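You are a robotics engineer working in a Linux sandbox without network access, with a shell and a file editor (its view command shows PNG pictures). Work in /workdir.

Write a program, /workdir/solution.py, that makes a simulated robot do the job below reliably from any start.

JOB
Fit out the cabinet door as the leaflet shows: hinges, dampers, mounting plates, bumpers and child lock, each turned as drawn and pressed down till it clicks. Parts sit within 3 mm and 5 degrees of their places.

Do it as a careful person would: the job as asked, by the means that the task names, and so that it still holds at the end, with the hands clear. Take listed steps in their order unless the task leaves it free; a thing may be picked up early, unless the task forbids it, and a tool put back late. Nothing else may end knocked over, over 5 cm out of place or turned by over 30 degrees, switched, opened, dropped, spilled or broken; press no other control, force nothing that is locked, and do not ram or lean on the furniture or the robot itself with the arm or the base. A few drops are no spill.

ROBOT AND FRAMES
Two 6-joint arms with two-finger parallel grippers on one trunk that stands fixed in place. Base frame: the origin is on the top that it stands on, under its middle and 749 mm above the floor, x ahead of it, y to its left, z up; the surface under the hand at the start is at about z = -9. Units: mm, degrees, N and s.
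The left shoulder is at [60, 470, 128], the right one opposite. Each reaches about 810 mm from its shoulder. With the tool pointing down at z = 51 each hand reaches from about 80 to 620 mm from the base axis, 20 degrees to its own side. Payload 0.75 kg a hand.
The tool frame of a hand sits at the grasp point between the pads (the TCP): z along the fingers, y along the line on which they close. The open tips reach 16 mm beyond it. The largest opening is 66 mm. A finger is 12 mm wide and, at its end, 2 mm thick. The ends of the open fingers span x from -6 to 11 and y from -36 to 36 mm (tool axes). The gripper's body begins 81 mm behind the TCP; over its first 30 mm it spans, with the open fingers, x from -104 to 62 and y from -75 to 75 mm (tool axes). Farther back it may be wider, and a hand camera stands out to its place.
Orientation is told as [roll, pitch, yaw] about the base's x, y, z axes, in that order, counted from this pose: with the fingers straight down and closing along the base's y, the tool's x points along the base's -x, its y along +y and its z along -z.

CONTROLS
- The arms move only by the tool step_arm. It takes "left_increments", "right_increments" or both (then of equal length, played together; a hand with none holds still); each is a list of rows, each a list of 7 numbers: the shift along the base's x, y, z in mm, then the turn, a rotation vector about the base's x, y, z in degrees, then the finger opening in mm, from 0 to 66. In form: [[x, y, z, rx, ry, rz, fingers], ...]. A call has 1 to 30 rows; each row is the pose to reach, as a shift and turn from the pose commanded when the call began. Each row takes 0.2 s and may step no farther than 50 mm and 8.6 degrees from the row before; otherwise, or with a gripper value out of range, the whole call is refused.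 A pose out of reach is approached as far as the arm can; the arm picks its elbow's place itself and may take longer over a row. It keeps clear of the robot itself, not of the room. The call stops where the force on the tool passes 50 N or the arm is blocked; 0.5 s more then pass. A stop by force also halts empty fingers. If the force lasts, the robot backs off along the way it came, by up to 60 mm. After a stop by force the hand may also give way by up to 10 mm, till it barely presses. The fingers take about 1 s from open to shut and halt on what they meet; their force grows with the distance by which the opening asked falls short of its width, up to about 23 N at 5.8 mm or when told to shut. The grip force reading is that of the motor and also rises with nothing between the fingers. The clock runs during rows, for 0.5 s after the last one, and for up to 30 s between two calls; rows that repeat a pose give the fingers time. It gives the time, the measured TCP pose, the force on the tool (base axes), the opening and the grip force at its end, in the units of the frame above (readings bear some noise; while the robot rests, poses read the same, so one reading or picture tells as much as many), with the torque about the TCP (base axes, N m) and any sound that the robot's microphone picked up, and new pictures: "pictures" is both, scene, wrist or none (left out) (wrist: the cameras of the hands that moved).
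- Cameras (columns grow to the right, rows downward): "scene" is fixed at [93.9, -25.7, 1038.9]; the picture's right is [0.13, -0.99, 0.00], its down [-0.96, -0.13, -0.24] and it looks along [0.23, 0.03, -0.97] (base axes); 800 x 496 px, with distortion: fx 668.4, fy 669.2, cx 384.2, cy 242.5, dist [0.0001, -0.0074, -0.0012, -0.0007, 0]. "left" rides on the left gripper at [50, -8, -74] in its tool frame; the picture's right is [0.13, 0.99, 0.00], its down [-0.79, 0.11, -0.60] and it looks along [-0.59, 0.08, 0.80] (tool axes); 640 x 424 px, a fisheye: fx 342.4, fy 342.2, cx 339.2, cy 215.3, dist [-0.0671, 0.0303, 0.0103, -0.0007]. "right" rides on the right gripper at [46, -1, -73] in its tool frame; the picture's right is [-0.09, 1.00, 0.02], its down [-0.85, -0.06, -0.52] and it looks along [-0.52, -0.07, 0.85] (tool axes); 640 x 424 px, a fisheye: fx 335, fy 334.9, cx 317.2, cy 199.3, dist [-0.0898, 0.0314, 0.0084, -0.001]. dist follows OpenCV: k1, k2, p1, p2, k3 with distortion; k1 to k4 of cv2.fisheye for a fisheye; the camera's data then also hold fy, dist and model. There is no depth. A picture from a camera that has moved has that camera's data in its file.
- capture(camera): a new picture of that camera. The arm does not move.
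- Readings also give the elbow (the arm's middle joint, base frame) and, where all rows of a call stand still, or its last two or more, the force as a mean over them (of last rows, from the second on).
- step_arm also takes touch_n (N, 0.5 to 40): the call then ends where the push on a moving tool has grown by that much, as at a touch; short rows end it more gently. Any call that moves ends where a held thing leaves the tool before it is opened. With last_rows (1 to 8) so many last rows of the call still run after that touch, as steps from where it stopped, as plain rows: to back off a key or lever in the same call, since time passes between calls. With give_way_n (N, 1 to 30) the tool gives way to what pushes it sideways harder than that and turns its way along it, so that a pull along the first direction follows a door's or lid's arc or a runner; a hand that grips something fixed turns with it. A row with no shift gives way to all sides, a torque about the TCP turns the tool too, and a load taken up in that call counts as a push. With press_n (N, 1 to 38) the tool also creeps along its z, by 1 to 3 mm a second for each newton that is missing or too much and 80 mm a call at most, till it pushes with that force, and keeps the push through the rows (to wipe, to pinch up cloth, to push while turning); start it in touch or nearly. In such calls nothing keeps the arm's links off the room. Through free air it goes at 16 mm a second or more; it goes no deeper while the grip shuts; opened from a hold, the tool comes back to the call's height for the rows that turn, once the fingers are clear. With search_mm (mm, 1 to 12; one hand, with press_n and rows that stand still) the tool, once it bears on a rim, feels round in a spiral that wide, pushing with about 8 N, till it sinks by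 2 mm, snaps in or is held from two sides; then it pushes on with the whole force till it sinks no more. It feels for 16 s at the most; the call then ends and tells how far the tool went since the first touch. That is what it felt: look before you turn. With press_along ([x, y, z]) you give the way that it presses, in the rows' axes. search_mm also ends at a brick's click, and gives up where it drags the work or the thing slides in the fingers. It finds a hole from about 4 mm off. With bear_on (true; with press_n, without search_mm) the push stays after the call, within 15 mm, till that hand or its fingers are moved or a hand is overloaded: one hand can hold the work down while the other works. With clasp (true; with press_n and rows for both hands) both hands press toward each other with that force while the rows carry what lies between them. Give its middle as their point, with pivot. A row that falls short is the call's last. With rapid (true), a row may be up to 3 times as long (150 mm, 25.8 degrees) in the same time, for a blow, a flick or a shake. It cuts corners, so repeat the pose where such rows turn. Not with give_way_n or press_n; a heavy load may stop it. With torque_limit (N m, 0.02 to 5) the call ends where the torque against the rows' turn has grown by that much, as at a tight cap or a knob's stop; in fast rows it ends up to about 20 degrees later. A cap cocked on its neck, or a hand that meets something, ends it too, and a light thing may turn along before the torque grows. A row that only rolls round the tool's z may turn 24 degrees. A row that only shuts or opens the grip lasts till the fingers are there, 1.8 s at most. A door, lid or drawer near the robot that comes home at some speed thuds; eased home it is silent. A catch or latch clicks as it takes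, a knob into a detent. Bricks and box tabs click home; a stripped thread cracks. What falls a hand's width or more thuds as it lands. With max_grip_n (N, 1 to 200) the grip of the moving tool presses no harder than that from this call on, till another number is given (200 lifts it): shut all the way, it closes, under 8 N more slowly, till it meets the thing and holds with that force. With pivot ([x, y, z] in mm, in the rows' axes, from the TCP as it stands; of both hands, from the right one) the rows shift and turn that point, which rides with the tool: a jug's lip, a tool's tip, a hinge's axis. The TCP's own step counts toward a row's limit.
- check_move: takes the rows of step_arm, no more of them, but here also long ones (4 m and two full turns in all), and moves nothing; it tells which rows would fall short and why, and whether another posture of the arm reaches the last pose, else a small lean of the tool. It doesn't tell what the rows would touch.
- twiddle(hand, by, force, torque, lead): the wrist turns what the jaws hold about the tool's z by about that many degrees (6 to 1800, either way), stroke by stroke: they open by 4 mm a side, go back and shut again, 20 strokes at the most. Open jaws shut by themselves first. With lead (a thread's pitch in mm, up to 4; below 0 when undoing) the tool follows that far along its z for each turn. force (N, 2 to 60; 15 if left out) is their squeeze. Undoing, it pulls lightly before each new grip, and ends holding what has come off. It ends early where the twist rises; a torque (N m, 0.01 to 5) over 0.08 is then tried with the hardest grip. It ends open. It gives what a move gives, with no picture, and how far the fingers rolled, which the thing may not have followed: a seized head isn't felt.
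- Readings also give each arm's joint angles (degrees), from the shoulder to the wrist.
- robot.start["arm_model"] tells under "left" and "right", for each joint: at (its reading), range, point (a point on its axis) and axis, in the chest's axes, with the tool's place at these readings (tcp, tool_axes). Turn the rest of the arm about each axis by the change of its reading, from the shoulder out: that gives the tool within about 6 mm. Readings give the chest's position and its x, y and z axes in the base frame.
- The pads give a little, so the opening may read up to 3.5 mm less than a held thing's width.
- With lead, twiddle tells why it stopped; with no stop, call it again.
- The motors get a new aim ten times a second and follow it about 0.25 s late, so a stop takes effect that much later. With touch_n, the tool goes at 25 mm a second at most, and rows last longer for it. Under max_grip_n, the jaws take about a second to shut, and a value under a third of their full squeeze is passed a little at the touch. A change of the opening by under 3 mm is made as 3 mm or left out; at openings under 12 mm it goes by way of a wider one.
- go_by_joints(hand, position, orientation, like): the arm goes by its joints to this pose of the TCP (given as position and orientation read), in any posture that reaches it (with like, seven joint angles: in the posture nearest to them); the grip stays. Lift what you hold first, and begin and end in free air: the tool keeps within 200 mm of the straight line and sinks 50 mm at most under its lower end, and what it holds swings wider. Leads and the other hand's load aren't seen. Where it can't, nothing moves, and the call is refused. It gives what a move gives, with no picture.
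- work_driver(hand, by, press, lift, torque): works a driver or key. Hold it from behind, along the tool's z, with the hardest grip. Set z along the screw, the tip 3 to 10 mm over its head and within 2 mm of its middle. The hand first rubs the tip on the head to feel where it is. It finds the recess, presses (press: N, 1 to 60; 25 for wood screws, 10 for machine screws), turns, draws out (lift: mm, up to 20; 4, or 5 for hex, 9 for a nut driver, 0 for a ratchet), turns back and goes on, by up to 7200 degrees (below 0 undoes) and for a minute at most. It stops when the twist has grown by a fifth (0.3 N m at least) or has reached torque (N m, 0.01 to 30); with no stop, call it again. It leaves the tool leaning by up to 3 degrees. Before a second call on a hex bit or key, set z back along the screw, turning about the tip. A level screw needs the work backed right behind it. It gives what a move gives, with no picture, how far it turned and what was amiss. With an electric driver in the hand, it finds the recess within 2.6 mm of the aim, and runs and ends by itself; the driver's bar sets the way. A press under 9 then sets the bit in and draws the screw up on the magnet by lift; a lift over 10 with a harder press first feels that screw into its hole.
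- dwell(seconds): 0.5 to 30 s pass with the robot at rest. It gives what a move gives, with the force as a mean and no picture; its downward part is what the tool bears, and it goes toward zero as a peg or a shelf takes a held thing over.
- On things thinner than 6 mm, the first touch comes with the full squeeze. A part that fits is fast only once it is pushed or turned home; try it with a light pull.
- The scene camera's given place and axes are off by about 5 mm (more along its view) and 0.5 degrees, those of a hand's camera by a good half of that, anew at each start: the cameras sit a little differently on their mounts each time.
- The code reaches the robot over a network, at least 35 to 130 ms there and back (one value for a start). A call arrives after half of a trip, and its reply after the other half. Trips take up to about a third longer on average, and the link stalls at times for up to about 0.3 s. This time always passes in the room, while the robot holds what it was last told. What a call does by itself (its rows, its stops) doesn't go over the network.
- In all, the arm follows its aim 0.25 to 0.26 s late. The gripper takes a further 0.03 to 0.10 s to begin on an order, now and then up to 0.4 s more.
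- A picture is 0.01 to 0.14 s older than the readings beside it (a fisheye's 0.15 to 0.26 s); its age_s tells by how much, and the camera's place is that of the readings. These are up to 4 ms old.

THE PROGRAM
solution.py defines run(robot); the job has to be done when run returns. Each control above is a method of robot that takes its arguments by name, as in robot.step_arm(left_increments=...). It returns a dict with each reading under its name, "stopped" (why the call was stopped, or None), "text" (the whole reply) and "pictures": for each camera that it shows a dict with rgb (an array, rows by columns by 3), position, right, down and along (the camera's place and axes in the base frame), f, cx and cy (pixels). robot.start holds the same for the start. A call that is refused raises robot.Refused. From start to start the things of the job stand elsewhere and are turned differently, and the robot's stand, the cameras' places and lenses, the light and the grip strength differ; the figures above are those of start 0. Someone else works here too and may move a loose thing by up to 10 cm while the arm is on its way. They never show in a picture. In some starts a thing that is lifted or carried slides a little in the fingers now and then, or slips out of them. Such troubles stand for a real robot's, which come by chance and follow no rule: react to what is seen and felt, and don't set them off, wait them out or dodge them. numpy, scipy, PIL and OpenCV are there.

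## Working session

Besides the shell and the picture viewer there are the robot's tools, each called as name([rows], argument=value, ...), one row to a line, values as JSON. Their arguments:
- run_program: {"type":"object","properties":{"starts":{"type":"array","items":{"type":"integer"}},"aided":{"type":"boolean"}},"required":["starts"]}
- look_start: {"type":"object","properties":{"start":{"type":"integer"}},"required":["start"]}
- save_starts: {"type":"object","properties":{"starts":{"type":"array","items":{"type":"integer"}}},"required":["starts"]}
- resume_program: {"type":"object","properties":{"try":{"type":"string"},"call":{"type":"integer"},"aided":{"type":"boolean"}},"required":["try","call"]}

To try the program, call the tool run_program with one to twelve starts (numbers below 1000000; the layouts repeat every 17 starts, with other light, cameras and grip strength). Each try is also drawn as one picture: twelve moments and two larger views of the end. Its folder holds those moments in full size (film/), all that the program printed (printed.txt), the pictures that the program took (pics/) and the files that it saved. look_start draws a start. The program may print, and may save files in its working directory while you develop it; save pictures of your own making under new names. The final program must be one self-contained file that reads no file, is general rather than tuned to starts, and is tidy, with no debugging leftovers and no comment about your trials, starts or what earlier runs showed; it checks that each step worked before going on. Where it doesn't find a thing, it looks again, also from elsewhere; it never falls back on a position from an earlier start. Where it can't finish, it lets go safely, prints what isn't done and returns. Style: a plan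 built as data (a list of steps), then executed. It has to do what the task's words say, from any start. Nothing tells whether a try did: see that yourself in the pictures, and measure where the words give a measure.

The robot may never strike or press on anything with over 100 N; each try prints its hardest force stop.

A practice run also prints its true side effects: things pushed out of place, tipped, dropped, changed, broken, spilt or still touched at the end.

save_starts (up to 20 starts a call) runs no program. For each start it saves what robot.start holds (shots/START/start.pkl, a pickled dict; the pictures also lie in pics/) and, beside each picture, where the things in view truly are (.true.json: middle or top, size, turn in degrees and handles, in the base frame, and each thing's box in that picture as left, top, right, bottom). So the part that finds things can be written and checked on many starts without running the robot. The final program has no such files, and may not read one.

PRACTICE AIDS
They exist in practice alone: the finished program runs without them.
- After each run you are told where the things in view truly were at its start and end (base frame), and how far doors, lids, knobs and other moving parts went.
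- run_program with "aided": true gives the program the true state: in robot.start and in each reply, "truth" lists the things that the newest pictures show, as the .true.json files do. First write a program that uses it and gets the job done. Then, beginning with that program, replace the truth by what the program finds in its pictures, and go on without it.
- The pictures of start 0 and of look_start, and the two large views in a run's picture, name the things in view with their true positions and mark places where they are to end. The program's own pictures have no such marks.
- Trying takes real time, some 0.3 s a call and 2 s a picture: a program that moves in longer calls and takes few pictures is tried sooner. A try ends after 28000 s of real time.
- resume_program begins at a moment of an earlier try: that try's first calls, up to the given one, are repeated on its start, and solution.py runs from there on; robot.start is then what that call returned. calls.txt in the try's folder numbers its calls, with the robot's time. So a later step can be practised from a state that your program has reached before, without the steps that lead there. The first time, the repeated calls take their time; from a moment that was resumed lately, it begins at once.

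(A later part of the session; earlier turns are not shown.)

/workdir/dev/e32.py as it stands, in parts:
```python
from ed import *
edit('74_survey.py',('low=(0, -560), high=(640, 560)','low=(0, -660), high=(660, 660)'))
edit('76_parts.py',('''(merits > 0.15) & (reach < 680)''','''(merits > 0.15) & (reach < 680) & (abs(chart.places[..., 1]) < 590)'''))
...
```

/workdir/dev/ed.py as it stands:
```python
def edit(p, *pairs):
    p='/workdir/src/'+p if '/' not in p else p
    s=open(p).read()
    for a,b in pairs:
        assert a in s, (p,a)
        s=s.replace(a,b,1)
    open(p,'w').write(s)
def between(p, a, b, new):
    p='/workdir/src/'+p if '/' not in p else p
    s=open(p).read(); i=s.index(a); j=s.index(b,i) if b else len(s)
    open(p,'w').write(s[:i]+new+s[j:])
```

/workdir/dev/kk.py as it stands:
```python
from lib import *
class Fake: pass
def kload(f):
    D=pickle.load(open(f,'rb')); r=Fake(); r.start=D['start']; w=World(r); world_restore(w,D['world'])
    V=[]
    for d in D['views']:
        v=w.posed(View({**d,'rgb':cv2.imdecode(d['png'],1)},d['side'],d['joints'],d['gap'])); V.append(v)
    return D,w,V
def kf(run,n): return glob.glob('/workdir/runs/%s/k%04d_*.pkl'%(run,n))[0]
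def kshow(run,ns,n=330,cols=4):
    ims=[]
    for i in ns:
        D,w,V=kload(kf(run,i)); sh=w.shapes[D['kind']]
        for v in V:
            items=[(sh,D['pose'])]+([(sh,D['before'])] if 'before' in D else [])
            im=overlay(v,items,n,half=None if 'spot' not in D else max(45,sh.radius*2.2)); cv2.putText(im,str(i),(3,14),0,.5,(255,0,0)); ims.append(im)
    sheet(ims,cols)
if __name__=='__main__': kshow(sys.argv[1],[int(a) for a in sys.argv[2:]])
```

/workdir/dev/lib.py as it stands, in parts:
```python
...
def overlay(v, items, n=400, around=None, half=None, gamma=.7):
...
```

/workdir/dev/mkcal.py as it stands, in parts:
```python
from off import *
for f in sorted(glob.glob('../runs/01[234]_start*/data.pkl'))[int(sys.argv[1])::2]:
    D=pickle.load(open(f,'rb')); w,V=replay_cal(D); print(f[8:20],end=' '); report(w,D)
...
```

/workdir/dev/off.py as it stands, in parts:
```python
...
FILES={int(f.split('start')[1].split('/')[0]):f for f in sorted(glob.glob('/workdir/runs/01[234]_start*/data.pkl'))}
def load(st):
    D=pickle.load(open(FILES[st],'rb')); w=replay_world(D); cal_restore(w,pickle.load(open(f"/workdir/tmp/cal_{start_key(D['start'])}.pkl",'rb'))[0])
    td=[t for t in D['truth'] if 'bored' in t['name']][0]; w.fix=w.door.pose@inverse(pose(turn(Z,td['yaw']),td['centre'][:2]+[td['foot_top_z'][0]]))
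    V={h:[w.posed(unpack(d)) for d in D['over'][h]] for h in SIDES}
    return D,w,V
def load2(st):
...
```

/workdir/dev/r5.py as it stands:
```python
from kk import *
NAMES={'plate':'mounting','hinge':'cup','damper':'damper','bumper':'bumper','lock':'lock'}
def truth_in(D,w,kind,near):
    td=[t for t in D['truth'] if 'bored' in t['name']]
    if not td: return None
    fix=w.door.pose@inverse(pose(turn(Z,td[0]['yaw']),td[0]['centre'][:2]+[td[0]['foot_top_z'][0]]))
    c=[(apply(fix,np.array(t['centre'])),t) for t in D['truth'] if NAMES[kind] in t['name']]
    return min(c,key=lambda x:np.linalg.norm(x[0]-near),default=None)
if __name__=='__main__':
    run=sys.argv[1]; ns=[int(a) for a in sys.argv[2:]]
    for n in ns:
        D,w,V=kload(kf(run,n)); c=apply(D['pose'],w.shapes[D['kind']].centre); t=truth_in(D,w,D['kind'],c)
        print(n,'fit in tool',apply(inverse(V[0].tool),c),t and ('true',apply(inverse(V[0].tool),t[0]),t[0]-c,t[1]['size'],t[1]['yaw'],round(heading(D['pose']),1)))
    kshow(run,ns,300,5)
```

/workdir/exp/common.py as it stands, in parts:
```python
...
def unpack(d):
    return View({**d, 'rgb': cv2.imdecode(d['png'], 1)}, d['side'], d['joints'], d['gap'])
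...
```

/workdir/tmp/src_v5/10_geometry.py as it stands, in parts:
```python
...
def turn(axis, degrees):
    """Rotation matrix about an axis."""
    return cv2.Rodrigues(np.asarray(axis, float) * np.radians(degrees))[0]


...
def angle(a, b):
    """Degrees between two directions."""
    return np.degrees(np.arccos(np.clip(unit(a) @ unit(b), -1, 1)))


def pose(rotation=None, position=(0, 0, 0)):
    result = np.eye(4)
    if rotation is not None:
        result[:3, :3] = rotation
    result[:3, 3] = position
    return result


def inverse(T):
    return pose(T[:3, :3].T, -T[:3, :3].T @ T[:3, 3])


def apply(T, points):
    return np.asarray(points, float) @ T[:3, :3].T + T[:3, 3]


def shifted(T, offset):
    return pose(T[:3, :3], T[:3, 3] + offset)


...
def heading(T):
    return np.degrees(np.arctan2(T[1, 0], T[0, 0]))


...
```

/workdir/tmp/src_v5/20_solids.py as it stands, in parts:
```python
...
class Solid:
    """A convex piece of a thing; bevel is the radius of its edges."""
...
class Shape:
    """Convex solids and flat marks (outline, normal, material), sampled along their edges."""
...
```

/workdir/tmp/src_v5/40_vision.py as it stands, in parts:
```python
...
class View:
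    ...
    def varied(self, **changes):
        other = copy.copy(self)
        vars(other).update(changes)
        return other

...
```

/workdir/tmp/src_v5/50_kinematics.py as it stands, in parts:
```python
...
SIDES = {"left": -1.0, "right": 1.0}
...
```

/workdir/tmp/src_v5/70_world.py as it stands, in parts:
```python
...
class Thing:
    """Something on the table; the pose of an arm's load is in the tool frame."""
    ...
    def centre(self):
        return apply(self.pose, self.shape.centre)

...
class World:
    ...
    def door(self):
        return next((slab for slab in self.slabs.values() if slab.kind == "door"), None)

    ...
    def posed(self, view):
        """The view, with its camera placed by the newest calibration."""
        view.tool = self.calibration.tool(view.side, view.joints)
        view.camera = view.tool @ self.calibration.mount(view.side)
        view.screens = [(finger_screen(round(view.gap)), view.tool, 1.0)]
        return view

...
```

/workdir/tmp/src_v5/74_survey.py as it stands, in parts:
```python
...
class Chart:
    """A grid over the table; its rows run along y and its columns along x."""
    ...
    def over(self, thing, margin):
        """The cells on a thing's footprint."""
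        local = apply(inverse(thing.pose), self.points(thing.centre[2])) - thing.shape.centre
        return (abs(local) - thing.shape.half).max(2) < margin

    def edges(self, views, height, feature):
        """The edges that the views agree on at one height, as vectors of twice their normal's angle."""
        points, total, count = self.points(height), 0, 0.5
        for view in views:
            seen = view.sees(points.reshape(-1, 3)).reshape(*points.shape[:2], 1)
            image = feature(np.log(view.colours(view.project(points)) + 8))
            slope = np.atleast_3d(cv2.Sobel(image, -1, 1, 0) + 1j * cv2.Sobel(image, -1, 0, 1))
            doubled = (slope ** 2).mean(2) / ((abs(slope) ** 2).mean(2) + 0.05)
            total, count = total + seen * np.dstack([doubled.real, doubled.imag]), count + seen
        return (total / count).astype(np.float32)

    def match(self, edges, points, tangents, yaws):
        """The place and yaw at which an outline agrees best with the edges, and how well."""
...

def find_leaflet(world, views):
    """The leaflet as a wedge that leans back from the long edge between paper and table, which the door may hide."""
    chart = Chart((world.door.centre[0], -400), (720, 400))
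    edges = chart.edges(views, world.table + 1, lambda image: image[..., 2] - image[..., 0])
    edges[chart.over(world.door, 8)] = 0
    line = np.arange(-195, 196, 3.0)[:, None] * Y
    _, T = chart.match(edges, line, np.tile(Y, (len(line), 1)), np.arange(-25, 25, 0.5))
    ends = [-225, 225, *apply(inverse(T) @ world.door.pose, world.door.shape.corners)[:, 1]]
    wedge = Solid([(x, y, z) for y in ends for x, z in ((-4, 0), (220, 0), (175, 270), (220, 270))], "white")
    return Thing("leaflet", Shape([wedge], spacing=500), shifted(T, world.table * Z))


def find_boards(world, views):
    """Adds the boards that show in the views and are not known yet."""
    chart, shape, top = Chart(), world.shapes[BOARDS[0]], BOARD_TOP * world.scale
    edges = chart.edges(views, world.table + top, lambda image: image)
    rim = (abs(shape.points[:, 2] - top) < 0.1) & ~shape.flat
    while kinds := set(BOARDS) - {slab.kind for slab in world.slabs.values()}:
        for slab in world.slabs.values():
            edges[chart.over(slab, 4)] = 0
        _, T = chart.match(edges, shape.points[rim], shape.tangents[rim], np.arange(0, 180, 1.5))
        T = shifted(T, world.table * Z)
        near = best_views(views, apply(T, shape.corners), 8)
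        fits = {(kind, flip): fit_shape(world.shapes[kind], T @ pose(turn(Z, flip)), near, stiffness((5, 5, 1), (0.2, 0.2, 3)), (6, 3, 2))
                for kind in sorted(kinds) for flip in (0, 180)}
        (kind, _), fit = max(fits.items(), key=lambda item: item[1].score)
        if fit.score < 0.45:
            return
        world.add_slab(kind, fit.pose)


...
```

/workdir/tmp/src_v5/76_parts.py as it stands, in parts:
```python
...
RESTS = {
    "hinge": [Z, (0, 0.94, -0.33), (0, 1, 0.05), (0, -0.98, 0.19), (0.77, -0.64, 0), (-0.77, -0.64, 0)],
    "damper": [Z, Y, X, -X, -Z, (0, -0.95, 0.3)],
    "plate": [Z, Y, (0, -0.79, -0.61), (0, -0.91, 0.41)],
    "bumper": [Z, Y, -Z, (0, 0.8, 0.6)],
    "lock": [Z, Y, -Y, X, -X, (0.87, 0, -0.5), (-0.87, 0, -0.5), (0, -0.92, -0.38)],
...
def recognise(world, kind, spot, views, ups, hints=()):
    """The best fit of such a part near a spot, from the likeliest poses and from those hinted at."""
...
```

```bash
cd /workdir/dev && export OMP_NUM_THREADS=1 OPENBLAS_NUM_THREADS=1 && cat lib.py | head -60; cat > l1.py <<'EOF'
from kk import *
for f in sorted(glob.glob('/workdir/runs/02[134]_start*')):
    ks=sorted(glob.glob(f+'/k*_survey.pkl'))
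    if not ks: continue
    D=pickle.load(open(ks[0],'rb')); P,T=D['world']['leaf'][0]; t=None
    for k in sorted(glob.glob(f+'/k*_load.pkl'))[:40]:
        E=pickle.load(open(k,'rb')); t=[t for t in E['truth'] if 'leaflet' in t['name']]; td=[t for t in E['truth'] if 'bored' in t['name']]
        if t and td: break
    if not t: print(f[-12:],'none'); continue
    t=t[0]; td=td[0]; door=[p for k,p in E['world']['slabs'].values() if k=='door'][0]
    fix=door@inverse(pose(turn(Z,td['yaw']),td['centre'][:2]+[td['foot_top_z'][0]]))
    c=apply(inverse(T)@fix,np.array(t['centre']))
    print(f[-12:],int(f[-3:])%17,'%.3f'%D['world']['scale'],t['size'],'centre in wedge',c.round(),'yaw err %.1f'%(t['yaw']+90+heading(fix)-heading(T)),'ends',P[:,1].min().round(),P[:,1].max().round())
EOF
python3 l1.py
```

```text
import glob, pickle, json, time, sys
for _f in sorted(glob.glob('/workdir/src/*.py')) + ['/workdir/exp/debug.py']:
    exec(compile(open(_f).read(), _f, 'exec'))
from vw import sheet
np.set_printoptions(precision=2, suppress=True, linewidth=170)
def snap(run, i): return pickle.load(open(f'/workdir/runs/{run}/snap{i:03d}.pkl', 'rb'))
def campose(c): 
    return pose(Rotation.from_matrix(np.array([c['right'], c['down'], c['along']]).T).as_matrix(), c['position'])
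def ortho(v, T, x, y, res=2):
    U, V = np.meshgrid(np.arange(x[0], x[1], 1 / res), np.arange(y[1], y[0], -1 / res))
    uv = v.project(apply(T, np.stack([U, V, 0 * U], -1))).astype(np.float32)
    return cv2.remap(v.rgb, uv, None, cv2.INTER_CUBIC)
def overlay(v, items, n=400, around=None, half=None, gamma=.7):
    P = []
    for sh, T in items:
        idx, pts, c = sh.outline(apply(inverse(T), v.eye)); W = apply(T, pts); P.append(v.project(W[v.sees(W)]))
    if around is None:
        A = v.project(apply(items[0][1], items[0][0].corners))
        around = (A.min(0) + A.max(0)) / 2; half = half or (A.max(0) - A.min(0)).max() * .62
    k = n / (2 * half); M = np.array([[k, 0, n / 2 - k * around[0]], [0, k, n / 2 - k * around[1]]])
    im = cv2.warpAffine(v.rgb, M, (n, n), flags=cv2.INTER_CUBIC); im = (255 * (im / 255.) ** gamma).astype(np.uint8)
    for p, col in zip(P, [(0, 255, 0), (0, 200, 255), (255, 255, 0), (255, 0, 255)] * 9):
        for q in p @ M[:, :2].T + M[:, 2]: cv2.circle(im, tuple(int(a) for a in (q * 16).round()), 8, col, -1, cv2.LINE_AA, 4)
    return im
def full(v, items, n=640): return overlay(v, items, n, (320, 212), 320)[int(n * 108 / 640):int(n * 532 / 640)]
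def toolpose(st, h): return pose(Rotation.from_euler('xyz', st[h + '_orientation'], degrees=True).as_matrix() @ np.diag([-1., 1, -1]), st[h + '_position'])
def grid(im, x, y, res, step=10):
    for a in range(int(np.ceil(x[0] / step)) * step, x[1], step): cv2.line(im, (int((a - x[0]) * res), 0), (int((a - x[0]) * res), 9999), (0, 255, 0) if a == 0 else (90, 140, 90), 1)
    for a in range(int(np.ceil(y[0] / step)) * step, y[1], step): cv2.line(im, (0, int((y[1] - a) * res)), (9999, int((y[1] - a) * res)), (0, 255, 0) if a == 0 else (90, 140, 90), 1)
    return im
021_start133 14 1.007 [412.0, 189.0, 260.0] centre in wedge [ 92.  13. 130.] yaw err 0.8 ends -225.0 239.0
021_start138 2 1.015 [395.0, 181.0, 249.0] centre in wedge [ 87.  -5. 125.] yaw err -0.3 ends -225.0 264.0
021_start139 none
021_start147 11 1.022 [393.0, 180.0, 248.0] centre in wedge [ 89.  -0. 124.] yaw err -0.3 ends -225.0 225.0
021_start148 12 1.011 [401.0, 184.0, 253.0] centre in wedge [ 90.   7. 127.] yaw err -0.9 ends -225.0 230.0
021_start151 15 1.069 [409.0, 187.0, 258.0] centre in wedge [ 91.  -2. 129.] yaw err -0.3 ends -225.0 225.0
021_start152 16 0.990 [391.0, 179.0, 247.0] centre in wedge [ 87.   1. 123.] yaw err 0.5 ends -225.0 244.0
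021_start154 1 0.944 [411.0, 189.0, 260.0] centre in wedge [ 93.  -7. 130.] yaw err -0.5 ends -225.0 225.0
023_start153 0 1.046 [389.0, 178.0, 246.0] centre in wedge [ 89.   3. 123.] yaw err 0.3 ends -225.0 291.0
023_start156 3 1.011 [406.0, 186.0, 256.0] centre in wedge [ 92.  -8. 128.] yaw err 0.4 ends -225.0 225.0
023_start157 4 0.970 [391.0, 179.0, 247.0] centre in wedge [ 89.   2. 123.] yaw err 0.1 ends -225.0 225.0
023_start158 5 1.071 [388.0, 178.0, 245.0] centre in wedge [ 87.  -2. 123.] yaw err -0.3 ends -225.0 251.0
023_start159 6 1.007 [395.0, 181.0, 250.0] centre in wedge [ 89.  -2. 126.] yaw err -0.2 ends -225.0 256.0
023_start162 9 1.004 [418.0, 192.0, 264.0] centre in wedge [ 93. -11. 132.] yaw err -0.7 ends -225.0 225.0
023_start166 13 1.037 [395.0, 181.0, 250.0] centre in wedge [ 89.  -4. 125.] yaw err -0.1 ends -225.0 225.0
024_start170 0 1.045 [389.0, 178.0, 246.0] centre in wedge [ 89.  -1. 123.] yaw err 0.2 ends -225.0 288.0
024_start171 1 0.944 [411.0, 189.0, 260.0] centre in wedge [ 93.  -7. 130.] yaw err -1.1 ends -225.0 225.0
024_start178 8 1.059 [393.0, 180.0, 248.0] centre in wedge [ 89.   4. 124.] yaw err -0.4 ends -225.0 225.0
024_start179 9 1.004 [418.0, 192.0, 264.0] centre in wedge [ 93.  -5. 132.] yaw err -0.3 ends -225.0 225.0
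024_start180 10 0.949 [405.0, 186.0, 256.0] centre in wedge [ 90.  -8. 128.] yaw err -1.0 ends -225.0 225.0
024_start186 16 0.991 [391.0, 179.0, 247.0] centre in wedge [ 88.   0. 123.] yaw err 0.6 ends -225.0 243.0
024_start187 0 1.046 [389.0, 178.0, 246.0] centre in wedge [ 90.   3. 123.] yaw err 0.3 ends -225.0 291.0
024_start197 10 0.949 [405.0, 186.0, 256.0] centre in wedge [ 90.   9. 128.] yaw err -0.1 ends -225.0 225.0
```

```bash
cd /workdir/dev && export OMP_NUM_THREADS=1 OPENBLAS_NUM_THREADS=1 && cat > e34.py <<'EOF'
from ed import *
edit('74_survey.py',
 ('''    def edges(self, views, height, feature):
        """The edges that the views agree on at one height, as vectors of twice their normal's angle."""
        points, total, count = self.points(height), 0, 0.5
''','''    def edges(self, views, plane, feature=np.array):
        """The edges that the views agree on in the xy plane of a pose, as vectors of twice their normal's angle."""
        points, total, count = apply(plane, self.points(0)), 0, 0.5
'''),
 ("chart.edges(views, world.table + top, lambda image: image)", "chart.edges(views, pose(None, (world.table + top) * Z))"),
 ("chart.edges(views, world.table + top, lambda image: image)", "chart.edges(views, pose(None, (world.table + top) * Z))"),
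)
between('74_survey.py','def find_leaflet','def find_boards','''def find_leaflet(world, views):
    """The leaflet as a wedge that leans back from the long edge between paper and table, and ends at its side edges."""
    chart = Chart((world.door.centre[0], -400), (720, 400))
    edges = chart.edges(views, pose(None, (world.table + 1) * Z), lambda image: image[..., 2] - image[..., 0])
    edges[chart.over(world.door, 8)] = 0
    line = np.arange(-195, 196, 3.0)[:, None] * Y
    T = shifted(chart.match(edges, line, np.tile(Y, (len(line), 1)), np.arange(-25, 25, 0.5))[1], world.table * Z)
    sheet = Chart((10, -290), (200, 290))
    sides = -cv2.blur(sheet.edges(views, T @ pose(turn(Y, -55)))[..., 0].mean(1), (1, 3)).ravel()
    pairs = itertools.combinations(zip(sheet.places[:, 0, 1], sides), 2)
    _, low, high = max((a + b, low, high) for (low, a), (high, b) in pairs if 375 < high - low < 430)
    wedge = Solid([(x, y, z) for y in (low - 7, high + 7) for x, z in ((-4, 0), (220, 0), (175, 270), (220, 270))], "white")
    return Thing("leaflet", Shape([wedge], spacing=500), T)


''')
EOF
python3 e34.py; sed -n 1,87p ../src/10_geometry.py; cat > l2.py <<'EOF'
from off import *
ims=[]
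for st in FILES:
    D,w,V=load2(st); w.fixtures.pop(); C=[w.posed(unpack(d)) for h in SIDES for d in D['cal'][h]]
    L=find_leaflet(w,C); P=L.shape.solids[0].points; T=L.pose
    t=[t for tr in [D['truth']]+[c[0] for c in D['close'] if isinstance(c[0],list)] for t in tr if 'leaflet' in t['name']]
    sheet_=Chart((10,-290),(200,290)); E=-sheet_.edges(C,T@pose(turn(Y,-55)))[...,0]
    ims.append(np.dstack([np.clip(128+200*E.T[::-1,::-1],0,255).astype(np.uint8)]*3))
    if not t: print(st,'no truth',P[:,1].min(),P[:,1].max()); continue
    t=t[0]; c=apply(inverse(T)@w.fix,np.array(t['centre']))
    print(st,st%17,P[:,1].min(),P[:,1].max(),'margins %.0f %.0f'%(c[1]-t['size'][0]/2-P[:,1].min(),P[:,1].max()-c[1]-t['size'][0]/2),'front %.0f'%(c[0]-t['size'][1]/2))
sheet(ims,4)
EOF
python3 l2.py
```

```text
import collections
import contextlib
import copy
import functools
import itertools
from dataclasses import dataclass, field, replace
from typing import Callable

import cv2
import numpy as np
from scipy.spatial import ConvexHull
from scipy.spatial.transform import Rotation

# ---------------------------------------------------------------- geometry

X, Y, Z = np.eye(3)
LEVEL = X + Y


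def unit(v):
    return v / np.maximum(np.linalg.norm(v, axis=-1, keepdims=True), 1e-12)


def turn(axis, degrees):
    """Rotation matrix about an axis."""
    return cv2.Rodrigues(np.asarray(axis, float) * np.radians(degrees))[0]


def rotvec(rotation):
    """Rotation vector, in radians."""
    return Rotation.from_matrix(rotation).as_rotvec()


def angle(a, b):
    """Degrees between two directions."""
    return np.degrees(np.arccos(np.clip(unit(a) @ unit(b), -1, 1)))


def pose(rotation=None, position=(0, 0, 0)):
    result = np.eye(4)
    if rotation is not None:
        result[:3, :3] = rotation
    result[:3, 3] = position
    return result


def inverse(T):
    return pose(T[:3, :3].T, -T[:3, :3].T @ T[:3, 3])


def apply(T, points):
    return np.asarray(points, float) @ T[:3, :3].T + T[:3, 3]


def shifted(T, offset):
    return pose(T[:3, :3], T[:3, 3] + offset)


def nudged(T, step):
    """T shifted (mm) and turned (radians) along its own axes."""
    return T @ pose(cv2.Rodrigues(np.asarray(step[3:6], float))[0], step[:3])


def offset_of(T, base):
    """The step that nudges base into T."""
    relative = inverse(base) @ T
    return np.r_[relative[:3, 3], rotvec(relative[:3, :3])]


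def apart(A, B):
    """Millimetres and degrees between two poses."""
    step = offset_of(A, B)
    return np.linalg.norm(step[:3]), np.degrees(np.linalg.norm(step[3:]))


def heading(T):
    return np.degrees(np.arctan2(T[1, 0], T[0, 0]))


def stiffness(mm, degrees, frame=np.eye(4)):
    """Information matrix of a pose that is known to so many mm and degrees at a frame that rides on it."""
    weights = 1 / np.r_[np.ones(3) * mm, np.radians(np.ones(3) * degrees)] ** 2
    axes = frame[:3, :3].T
    carry = np.block([[axes, np.cross(frame[:3, 3], axes)], [np.zeros((3, 3)), axes]])
    return carry.T @ np.diag(weights) @ carry


7 7 -211.0 201.0 margins 9 10 front -1
102 0 -207.0 205.0 margins 14 9 front -1
103 1 -213.0 223.0 margins 9 16 front -2
104 2 -213.0 209.0 margins 17 10 front -3
105 3 -217.0 213.0 margins 10 14 front -3
106 4 -207.0 205.0 margins 12 9 front -1
107 5 -211.0 201.0 margins 13 11 front -2
108 6 -211.0 207.0 margins 13 10 front -1
110 8 -211.0 213.0 margins 18 13 front -2
111 9 -223.0 211.0 margins 4 12 front -3
112 10 -217.0 209.0 margins 10 11 front -3
113 11 -205.0 209.0 margins 8 13 front -1
114 12 -207.0 219.0 margins 14 11 front -2
115 13 -215.0 203.0 margins 11 12 front -2
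116 14 -213.0 229.0 margins 17 13 front -3
117 15 -223.0 211.0 margins 11 14 front -3
118 16 -219.0 203.0 margins 20 11 front -3
```

View /workdir/tmp/m.png

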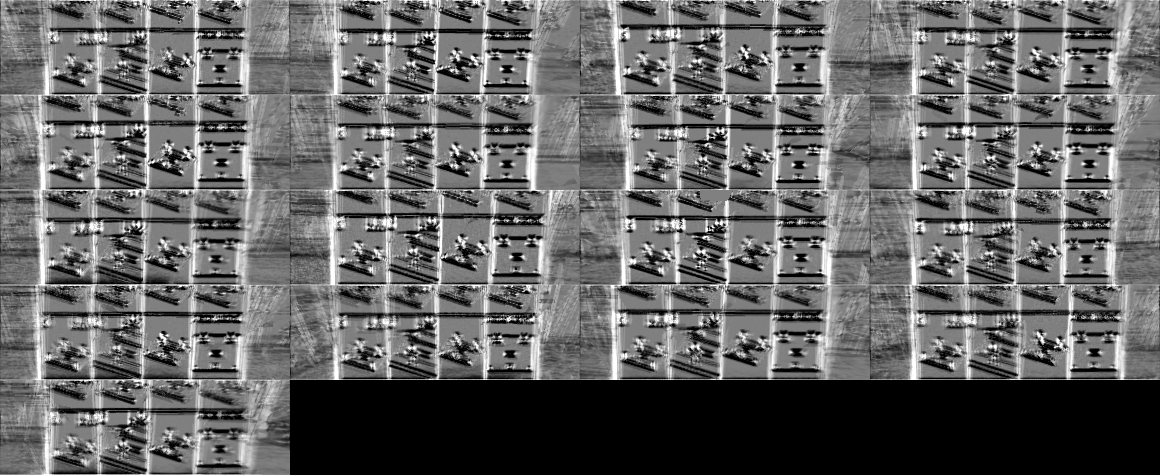

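```bash
cd /workdir/dev && export OMP_NUM_THREADS=1 OPENBLAS_NUM_THREADS=1 && cat > k2.py <<'EOF'
from kk import *
def multi(L,n=300,cols=4):
    ims=[]
    for run,i in L:
        D,w,V=kload(kf(run,i)); sh=w.shapes[D['kind']]
        for v in V:
            im=overlay(v,[(sh,D['pose'])],n,half=max(45,sh.radius*2.2)); cv2.putText(im,run[-3:]+' '+str(i),(3,14),0,.5,(255,0,0)); ims.append(im)
    sheet(ims,cols)
if __name__=='__main__': multi([(a.split(':')[0],int(a.split(':')[1])) for a in sys.argv[1:]])
EOF
python3 k2.py 024_start180:184 024_start180:1967 024_start178:1211 024_start178:1239; cd ..; ./lg 024_start197 1,\$ 200 | awk '/fit the first bumper/,0' | grep -v "load\|gauge\|tap" | head -44
```

```text
1471 995 ===== fit the first bumper 
1490 1008 examine [244 -268 35.] bumper 4 2 0.42/4/6 up [0.1 0.9 0.4] off [-0.1 0.7 -0.6 -9.9 -4.5 6.3] 
1490 1008 plan R13 (243,-269)up+0-1+0 t34v o7 c0.9 > SEAT t29^ o7 c0.8 
1508 1016 pick 0.25/-2 [0.4 -0.4 0 0 0 0 ] 
1516 1023 at [-0.2 -0.5 -1.1 0.2 -0.1 -0.1] [0.6 -0.1 2.7] 
1517 1024 shut [-2.2 3.6 -1.2 -0.8 -0.5 0.3] [3.5 1.1 6.4] gap 0.0/13.1 
1521 1026 TROUBLE the fingers missed the bumper 
1539 1039 examine [370 -284 7.] bumper 4 1 0.70/37/38 up [-0.1 1 0 ] off [0.1 0 0 0.2 0 -5.5] 
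1539 1039 plan R13 (369,-284)up+0+1+0 t4 o7 c0.1 > (347,-11)up+0+1+0 t0 o7 c0.2 | R13 t49v o7 c2.6 > SEAT t39^ o7 c1.5 
1553 1045 pick 0.76/15 [0 0.1 0 0 0 0.1] 
1560 1052 at [-0.1 -0.8 0.2 -0.1 0.2 0 ] [0.4 0.9 2.4] 
1562 1053 shut [-0.1 -0.6 0.2 -0.1 0.1 0 ] [-0.2 0.7 2.5] gap 11.3/13.1 
1565 1056 release R12 > (347,-11)up+0+1+0 t0 o7 c0.2 | R13 t49v o7 c2.6 > SEAT t39^ o7 c1.5 
1585 1070 down [0 -0.2 0.5] [0.4 1.2 8.9] clicks 0 
1611 1087 examine [348 -12 7.] bumper 4 1 0.69/34/38 up [-0.1 1 0 ] off [-0.3 -0.3 0.3 0.6 0 -7.2] 
1611 1087 plan R13 (347,-12)up+0+1+0 t51v o5 c5.1 > SEAT t39^ o7 c1.5 
1628 1094 pick 0.78/14 [0.2 -0.7 0 0.1 0.1 0.1] 
1635 1101 at [-0.4 -0.4 -0.2 0 -0.2 0 ] [-5.2 -5.7 2 ] 
1637 1102 shut [-0.3 -0.5 0 0 -0.1 0.2] [-4.9 -4.3 1.8] gap 10.9/13.1 
1641 1105 release R12 > SEAT t39^ o7 c1.7 
1674 1130 down [0.4 -0.6 1.5] [-0.2 1.9 3.3] clicks 0 {0:1.5(-0.1,0.4)}
1704 1147 examine [115 160 22.] bumper 4 1 0.77/30/30 up [0 0 1.] off [0.1 -0.4 -0.2 1.1 0 157 ] 
1726 1163 press left tilt 0 [-0.7 0.4 0.5] [1.1 1.2 7 ] clicks 1 {2:1.4 <heard: snap> 6:0.5}
1729 1165 ===== fit the second bumper 
1757 1181 examine [239 -269 35.] bumper 4 2 0.37/1/3 up [0.1 0.9 0.4] off [0.2 -0.5 0 4 0 -0.6] 
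1757 1181 TROUBLE the bumper is not where it was 
1905 1284 examine [238 410 6.] bumper 4 2 0.42/7/13 up [0 1 -0.] 
1905 1284 lacking [] 
1927 1297 examine [238 410 7.] bumper 4 2 0.44/8/15 up [0.1 1 0 ] off [0.1 0.3 -0.1 0 -0.1 1 ] 
1927 1297 plan L~17 (237,409)up+0+1+0 t14v o4 c3.1 > (347,-5)up+0+1+0 t4 o7 c1.5 | R13 t49v o7 c2.6 > SEAT t39^ o7 c1.5 
1953 1305 pick 0.48/4 [0.4 -0.1 0 0 0 -0.1] 
1960 1312 at [1.1 -0.4 0.5 0.5 0.1 0.1] [0.7 1.6 2.4] 
1961 1313 shut [1.4 -0.2 0.8 0.2 0.1 -0.2] [4.1 1 2.8] gap 15.5/17.4 
1965 1316 release L~16 > (347,-5)up+0+1+0 t18v o4 c5.2 | R13 t49v o7 c2.6 > SEAT t39^ o7 c1.5 
1984 1329 down [-0.1 -1 -0.1] [1.5 -2.5 10 ] clicks 0 
2022 1349 examine [348 -7 7.] bumper 4 1 0.68/33/36 up [0 1 -0.] off [0.4 0.5 0.2 1.5 -1.2 0 ] 
2022 1349 plan R13 (348,-6)up+0+1+0 t51v o7 c2.7 > SEAT t39^ o7 c1.5 
2039 1356 pick 0.78/13 [0.2 -0.4 0 0.1 0 0.2] 
2046 1363 at [1.5 0.9 0.2 -0.1 0 -0.1] [-6 -5.7 1.8] 
2048 1364 shut [1.6 1 0.4 -0.2 0 0 ] [-6.9 -6.3 1.8] gap 10.9/13.1 
2051 1367 release R12 > SEAT t40^ o7 c1.0 
2082 1392 down [-0.1 0.4 1.8] [0.1 -1.4 2.7] clicks 0 {0:1.8(-0.2,0.1)}
2107 1409 examine [83 -87 22.] bumper 4 1 0.81/38/36 up [0 0 1.] off [0.3 0.4 -0.6 0.7 -1.1 0.7] 
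2128 1422 press right tilt 0 [-0.1 -0.1 0.1] [-0.7 -0.2 6 ] clicks 1 {<heard: snap> 2:0.1}
```

View /workdir/tmp/m.png

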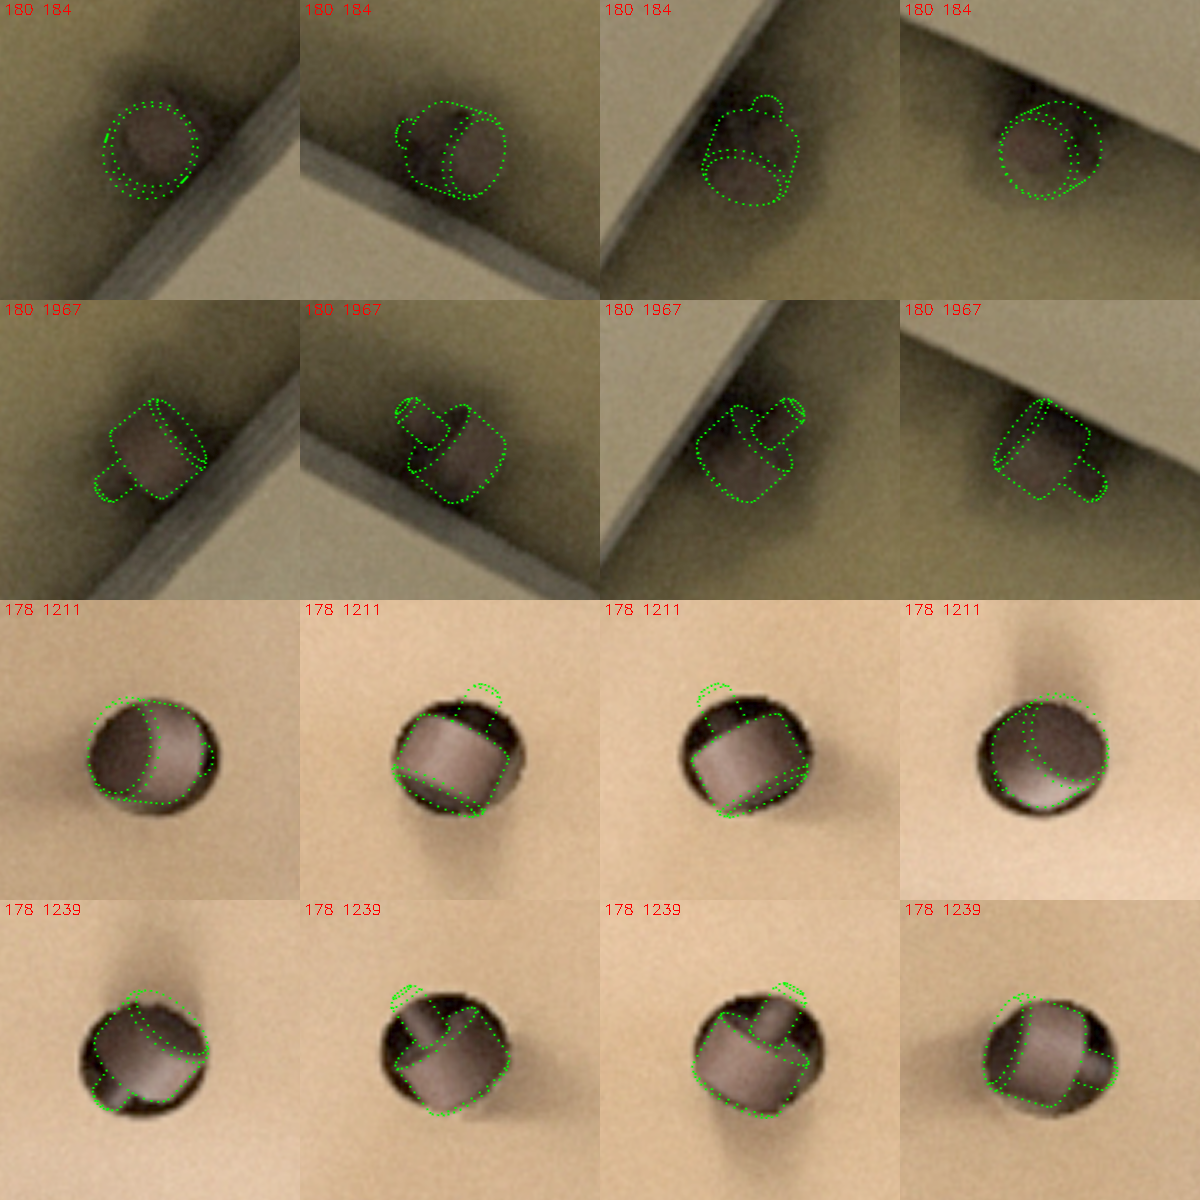

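```bash
cd /workdir/dev && export OMP_NUM_THREADS=1 OPENBLAS_NUM_THREADS=1 && grep -H "examine.*bumper" ../runs/02[0134]_start*/log.txt | sed 's/\.\.\/runs\///; s/\/log.txt: */ /; s/up.*//' | awk '{n=split($NF,a,"/"); if (a[1]>0 && (a[1]<0.6 || a[3]<16)) print}' | sed 's/examine//; s/bumper//; s/  */ /g' > ../tmp/weak.txt; wc -l ../tmp/weak.txt; cat > b1.py <<'EOF'
from kk import *
from r5 import truth_in
def boost(v,k,s,l=.7):
    rgb=v.rgb.astype(np.float32); luma=rgb.mean(2,keepdims=True)
    sm=cv2.GaussianBlur(luma,(0,0),l)[...,None]+k*cv2.GaussianBlur(rgb-luma,(0,0),s)
    return sm
VAR={'base':lambda v:v,
 'c3':lambda v:v.varied(smooth=boost(v,3,1.4)),
 'c3l':lambda v:v.varied(smooth=boost(v,3,1.6,1.0),grain=v.grain*.6),
 'g':lambda v:v.varied(smooth=boost(v,1,1.1,1.1),grain=v.grain*.4)}
if __name__=='__main__':
  for l in open('/workdir/tmp/weak.txt'):
    run,t,n=l.split()[:3]; D,w,V=kload(kf(run,int(n))); out=[]
    tr=[np.array(t['centre']) for t in D['truth'] if 'bumper' in t['name']]; real=any(np.linalg.norm((t-D['spot'])[:2])<17 for t in tr)
    for name,f in VAR.items():
        U=[f(v) for v in V]; fits=[]
        for ups in (RESTS.get,leanings):
            fits.append(recognise(w,'bumper',D['spot'],U,ups('bumper')))
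            fit=max(fits,key=lambda f:f.merit+f.evidence)
            if fit.score>.5 and fit.merit>=6: break
        out.append('%.2f/%2d/%2d z%+.1f'%(fit.score,fit.merit,fit.evidence,fit.pose[2,2]))
    print('REAL' if real else 'none',run[-3:],'%4s'%n,' | '.join(out),'grain %.1f'%V[0].grain,flush=True)
EOF
timeout 570 python3 b1.py > ../tmp/b1.txt; sort ../tmp/b1.txt
```

```text
78 ../tmp/weak.txt
REAL 133  157 0.58/19/26 z-0.1 | 0.58/19/27 z-0.1 | 0.56/17/24 z-0.1 | 0.55/16/23 z-0.1 grain 1.5
REAL 133  183 0.57/23/33 z-0.0 | 0.57/23/34 z-0.0 | 0.56/22/32 z-0.0 | 0.55/21/30 z-0.0 grain 1.3
REAL 133 1175 0.54/19/27 z-0.0 | 0.55/20/29 z-0.0 | 0.53/18/27 z-0.0 | 0.51/17/24 z-0.0 grain 1.4
REAL 133 1224 0.57/23/30 z-0.0 | 0.56/23/30 z-0.0 | 0.55/21/28 z-0.0 | 0.53/19/26 z-0.0 grain 1.6
REAL 148  179 0.44/ 9/16 z-0.1 | 0.44/ 9/15 z-0.1 | 0.42/ 7/12 z-0.1 | 0.42/ 6/11 z-0.1 grain 1.1
REAL 148  943 0.48/11/17 z-0.1 | 0.48/11/16 z-0.1 | 0.45/ 9/13 z-0.1 | 0.46/ 9/13 z-0.1 grain 1.1
REAL 151  160 0.55/21/29 z-0.0 | 0.54/20/29 z-0.0 | 0.52/18/27 z-0.0 | 0.53/19/27 z-0.0 grain 1.2
REAL 151  188 0.55/10/14 z-0.1 | 0.55/11/15 z-0.1 | 0.53/ 9/13 z-0.1 | 0.50/ 8/11 z-0.1 grain 1.5
REAL 151 1060 0.57/23/29 z-0.0 | 0.55/21/28 z-0.0 | 0.54/19/26 z-0.0 | 0.55/21/27 z-0.0 grain 1.2
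REAL 151 1213 0.58/13/16 z+0.0 | 0.58/14/18 z+0.0 | 0.55/12/16 z-0.0 | 0.54/11/14 z+0.0 grain 1.5
REAL 151 1262 0.56/22/29 z-0.0 | 0.60/26/33 z-0.0 | 0.58/25/31 z-0.0 | 0.53/19/26 z-0.0 grain 1.2
REAL 152  171 0.49/14/24 z-0.0 | 0.49/15/25 z-0.0 | 0.48/13/22 z-0.0 | 0.48/13/21 z-0.0 grain 1.5
REAL 152  890 0.52/16/24 z-0.0 | 0.54/17/27 z-0.0 | 0.53/16/25 z-0.0 | 0.50/14/21 z-0.0 grain 1.5
REAL 152 1705 0.56/23/32 z-1.0 | 0.59/27/34 z-1.0 | 0.58/25/31 z-1.0 | 0.54/21/28 z-1.0 grain 1.5
REAL 153  180 0.48/13/18 z-0.0 | 0.46/12/17 z-0.0 | 0.43/ 8/12 z-0.0 | 0.44/ 9/11 z-0.0 grain 0.9
REAL 154  176 0.51/16/24 z-0.5 | 0.51/16/24 z-0.5 | 0.49/14/22 z-0.5 | 0.48/13/19 z-0.5 grain 1.2
REAL 154  778 0.54/18/26 z-0.0 | 0.54/18/26 z-0.0 | 0.51/15/22 z-0.0 | 0.51/15/20 z-0.0 grain 1.2
REAL 154  998 0.58/22/27 z-0.0 | 0.56/20/27 z-0.0 | 0.53/18/25 z-0.0 | 0.54/18/24 z-0.0 grain 1.1
REAL 154 1136 0.46/10/20 z-0.4 | 0.46/10/22 z-0.4 | 0.43/ 8/19 z-0.4 | 0.42/ 7/17 z-0.4 grain 1.1
REAL 154 1182 0.56/21/28 z-0.0 | 0.57/21/28 z-0.1 | 0.56/20/28 z-0.1 | 0.53/17/24 z-0.0 grain 1.2
REAL 156  171 0.47/12/16 z-0.0 | 0.45/10/14 z-0.0 | 0.42/ 7/11 z-0.0 | 0.44/ 9/12 z-0.0 grain 0.9
REAL 156 1037 0.53/15/20 z-0.0 | 0.50/13/17 z-0.0 | 0.48/11/15 z-0.0 | 0.50/13/16 z-0.0 grain 0.9
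REAL 158 1345 0.55/24/36 z-0.0 | 0.57/27/41 z-0.0 | 0.56/25/39 z-0.0 | 0.51/20/30 z-0.0 grain 0.9
REAL 159  165 0.48/13/22 z-0.0 | 0.47/12/21 z-0.0 | 0.44/ 9/16 z-0.0 | 0.45/10/16 z-0.0 grain 1.1
REAL 159  994 0.51/15/21 z-0.1 | 0.50/13/21 z-0.1 | 0.48/11/18 z-0.1 | 0.48/12/18 z-0.1 grain 1.1
REAL 162  175 0.58/24/30 z-0.0 | 0.56/22/29 z-0.0 | 0.55/21/27 z-0.0 | 0.56/22/27 z-0.0 grain 1.5
REAL 162  189 0.58/25/30 z-0.0 | 0.56/22/29 z-0.0 | 0.54/20/26 z-0.0 | 0.55/21/26 z-0.0 grain 0.8
REAL 162  994 0.54/19/26 z-0.0 | 0.53/19/25 z-0.0 | 0.51/16/22 z-0.0 | 0.51/17/22 z-0.0 grain 1.5
REAL 162 1084 0.52/17/25 z-0.0 | 0.51/16/24 z-0.0 | 0.48/14/22 z-0.0 | 0.49/14/21 z-0.0 grain 0.8
REAL 162 1135 0.56/22/29 z-0.0 | 0.59/25/33 z-0.0 | 0.58/24/31 z-0.0 | 0.53/19/26 z-0.0 grain 1.6
REAL 166  179 0.54/21/30 z-0.0 | 0.54/21/32 z+0.0 | 0.51/17/28 z+0.0 | 0.50/17/25 z+0.0 grain 0.8
REAL 166  982 0.56/20/26 z-0.0 | 0.56/20/28 z-0.0 | 0.52/16/24 z-0.0 | 0.52/16/23 z-0.0 grain 0.8
REAL 166 1031 0.58/25/31 z-0.1 | 0.61/28/35 z-0.1 | 0.59/26/33 z-0.1 | 0.55/22/28 z-0.0 grain 0.9
REAL 170  190 0.48/14/22 z-0.0 | 0.47/13/21 z-0.0 | 0.45/11/17 z-0.1 | 0.47/13/17 z-0.1 grain 1.5
REAL 178  175 0.56/26/35 z-0.0 | 0.55/24/34 z-0.0 | 0.52/21/29 z-0.0 | 0.53/21/29 z-0.0 grain 1.2
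REAL 178  217 0.62/10/11 z+0.6 | 0.62/10/10 z+0.6 | 0.56/ 8/ 8 z+0.6 | 0.57/ 9/10 z+0.6 grain 1.9
REAL 178 1211 0.59/10/10 z+0.6 | 0.58/ 9/ 9 z+0.6 | 0.53/ 8/ 8 z+0.6 | 0.56/ 9/ 9 z+0.6 grain 1.8
REAL 178 1239 0.54/ 8/ 9 z+0.2 | 0.51/ 7/ 7 z+0.2 | 0.46/ 5/ 5 z+0.2 | 0.50/ 6/ 7 z+0.2 grain 1.9
REAL 179  170 0.53/18/24 z-0.0 | 0.54/20/28 z-0.0 | 0.52/17/24 z-0.0 | 0.50/15/21 z-0.0 grain 1.1
REAL 179  185 0.55/21/30 z-0.0 | 0.56/23/34 z-0.0 | 0.55/22/33 z-0.0 | 0.53/20/28 z-0.0 grain 1.7
REAL 179  979 0.50/15/22 z+0.0 | 0.51/17/25 z-0.0 | 0.50/15/23 z+0.0 | 0.47/12/18 z-0.0 grain 1.1
REAL 179 1089 0.56/23/31 z-0.0 | 0.57/23/32 z-0.0 | 0.55/21/30 z-0.0 | 0.53/20/27 z-0.0 grain 1.7
REAL 180  184 0.31/-2/ 3 z+0.8 | 0.33/-1/ 6 z-0.0 | 0.00/ 0/ 0 z+1.0 | 0.00/ 0/ 0 z+1.0 grain 1.6
REAL 180  405 0.31/-3/ 4 z-0.0 | 0.31/-3/ 3 z-0.0 | 0.00/ 0/ 0 z+1.0 | 0.00/ 0/ 0 z+1.0 grain 1.5
REAL 180 1955 0.37/ 2/ 8 z-0.0 | 0.37/ 1/ 9 z-0.0 | 0.34/ 0/ 5 z-0.0 | 0.35/ 0/ 5 z-0.0 grain 1.5
REAL 180 1967 0.37/ 1/10 z-0.0 | 0.36/ 0/ 9 z-0.0 | 0.34/ 0/ 5 z-0.0 | 0.34/ 0/ 1 z+0.1 grain 1.5
REAL 186  184 0.47/13/21 z-0.0 | 0.49/15/27 z-0.0 | 0.48/14/25 z-0.0 | 0.46/11/19 z-0.0 grain 1.4
REAL 186  899 0.48/14/24 z-0.0 | 0.51/17/29 z-0.0 | 0.50/15/27 z-0.0 | 0.47/13/22 z-0.0 grain 1.4
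REAL 186  946 0.57/24/33 z-0.0 | 0.61/28/37 z-0.0 | 0.59/26/35 z-0.0 | 0.55/22/31 z-0.0 grain 1.4
REAL 187  189 0.39/ 4/11 z-0.0 | 0.37/ 2/ 8 z-0.0 | 0.36/ 1/ 5 z-0.0 | 0.38/ 3/ 7 z-0.0 grain 1.5
REAL 187  845 0.43/ 8/15 z-0.0 | 0.42/ 7/14 z-0.0 | 0.39/ 5/10 z-0.0 | 0.41/ 6/10 z-0.0 grain 1.5
REAL 187  894 0.56/23/32 z-0.0 | 0.60/27/35 z-0.0 | 0.60/26/34 z-0.0 | 0.55/21/31 z-0.0 grain 1.6
REAL 197 1284 0.43/ 7/13 z-0.0 | 0.40/ 4/10 z-0.0 | 0.37/ 2/ 7 z-0.0 | 0.38/ 3/ 7 z-0.0 grain 1.1
REAL 197 1297 0.44/ 8/15 z-0.0 | 0.41/ 5/12 z-0.0 | 0.33/-1/ 1 z+0.7 | 0.36/ 1/ 5 z+0.7 grain 1.1
none 139  174 0.37/ 1/ 5 z-0.1 | 0.36/ 1/ 2 z+0.0 | 0.34/ 0/ 2 z-0.1 | 0.35/ 0/ 3 z-0.1 grain 1.2
none 139  364 0.35/ 0/ 3 z+0.3 | 0.35/ 0/ 4 z+0.6 | 0.35/ 0/ 2 z+0.6 | 0.35/ 0/ 2 z+0.6 grain 1.2
none 139  631 0.48/ 5/ 7 z+1.0 | 0.42/ 3/ 4 z+1.0 | 0.42/ 3/ 3 z+1.0 | 0.46/ 4/ 5 z+1.0 grain 1.1
none 139  937 0.00/ 0/ 0 z+1.0 | 0.00/ 0/ 0 z+1.0 | 0.00/ 0/ 0 z+1.0 | 0.00/ 0/ 0 z+1.0 grain 0.9
none 139  995 0.33/ 0/ 1 z+0.9 | 0.00/ 0/ 0 z+1.0 | 0.00/ 0/ 0 z+1.0 | 0.00/ 0/ 0 z+1.0 grain 0.9
none 139 1163 0.48/ 5/ 8 z+1.0 | 0.44/ 4/ 6 z+1.0 | 0.46/ 5/ 6 z+1.0 | 0.48/ 5/ 8 z+1.0 grain 1.2
none 139 1335 0.46/ 4/ 6 z+1.0 | 0.42/ 3/ 3 z+1.0 | 0.42/ 3/ 3 z+1.0 | 0.45/ 4/ 5 z+1.0 grain 1.2
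none 139 1347 0.34/ 0/ 3 z+0.6 | 0.37/ 1/ 3 z+1.0 | 0.36/ 0/ 2 z+1.0 | 0.35/ 0/ 2 z+1.0 grain 1.2
none 151  175 0.43/ 2/ 3 z+0.9 | 0.32/ 0/ 2 z+0.7 | 0.39/ 2/ 4 z-0.1 | 0.42/ 3/ 5 z-0.1 grain 1.5
none 158  172 0.42/ 4/ 4 z+0.3 | 0.37/ 1/ 3 z+0.9 | 0.36/ 0/ 5 z+0.8 | 0.37/ 1/ 5 z+0.8 grain 1.8
none 158 1187 0.33/ 0/ 1 z-1.0 | 0.33/ 0/ 1 z-1.0 | 0.33/ 0/ 0 z+0.8 | 0.35/ 0/ 0 z+0.8 grain 1.7
none 159  181 0.37/ 2/ 6 z+0.1 | 0.43/ 4/ 5 z+0.3 | 0.48/ 5/ 6 z-0.1 | 0.49/ 5/ 6 z-0.1 grain 0.9
none 178  203 0.56/ 2/ 2 z+0.4 | 0.33/ 0/ 0 z+0.6 | 0.34/ 0/ 1 z+0.6 | 0.34/ 0/ 1 z+0.6 grain 1.2
none 178 1370 0.43/ 2/ 3 z+0.1 | 0.46/ 3/ 3 z+0.0 | 0.39/ 1/ 1 z+0.1 | 0.46/ 3/ 4 z+0.0 grain 1.9
none 178 1382 0.39/ 2/ 2 z+0.0 | 0.38/ 1/ 2 z+0.5 | 0.37/ 2/ 1 z-0.0 | 0.38/ 2/ 1 z-0.0 grain 1.8
none 178 1644 0.00/ 0/ 0 z+1.0 | 0.00/ 0/ 0 z+1.0 | 0.00/ 0/ 0 z+1.0 | 0.00/ 0/ 0 z+1.0 grain 1.2
none 178 2214 0.35/ 0/ 1 z-1.0 | 0.00/ 0/ 0 z+1.0 | 0.34/ 0/ 0 z-1.0 | 0.00/ 0/ 0 z+1.0 grain 1.8
none 178 2240 0.36/ 0/ 2 z+0.4 | 0.44/ 2/ 3 z+0.5 | 0.44/ 2/ 3 z+0.5 | 0.46/ 2/ 3 z+0.5 grain 1.2
none 180  199 0.52/ 3/ 4 z+1.0 | 0.51/ 2/ 3 z+1.0 | 0.48/ 2/ 3 z+1.0 | 0.44/ 3/ 4 z+0.8 grain 1.0
none 180  374 0.42/ 2/ 3 z+1.0 | 0.42/ 2/ 4 z+1.0 | 0.45/ 3/ 5 z+1.0 | 0.46/ 3/ 4 z+1.0 grain 1.6
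none 180 1249 0.41/ 2/ 5 z+0.8 | 0.40/ 2/ 5 z+0.7 | 0.45/ 5/ 6 z+0.8 | 0.45/ 5/ 5 z+0.8 grain 1.0
none 197  182 0.43/ 3/ 6 z+0.3 | 0.40/ 2/ 5 z+0.3 | 0.38/ 1/ 3 z-0.0 | 0.39/ 1/ 3 z-0.0 grain 1.1
none 197 1008 0.46/ 1/ 2 z+0.5 | 0.44/ 1/ 2 z+0.5 | 0.47/ 1/ 2 z+0.5 | 0.45/ 1/ 2 z+0.5 grain 1.1
none 197 1181 0.38/ 1/ 4 z+0.7 | 0.38/ 1/ 3 z+0.7 | 0.37/ 1/ 4 z+0.6 | 0.38/ 1/ 4 z+0.6 grain 1.0
```

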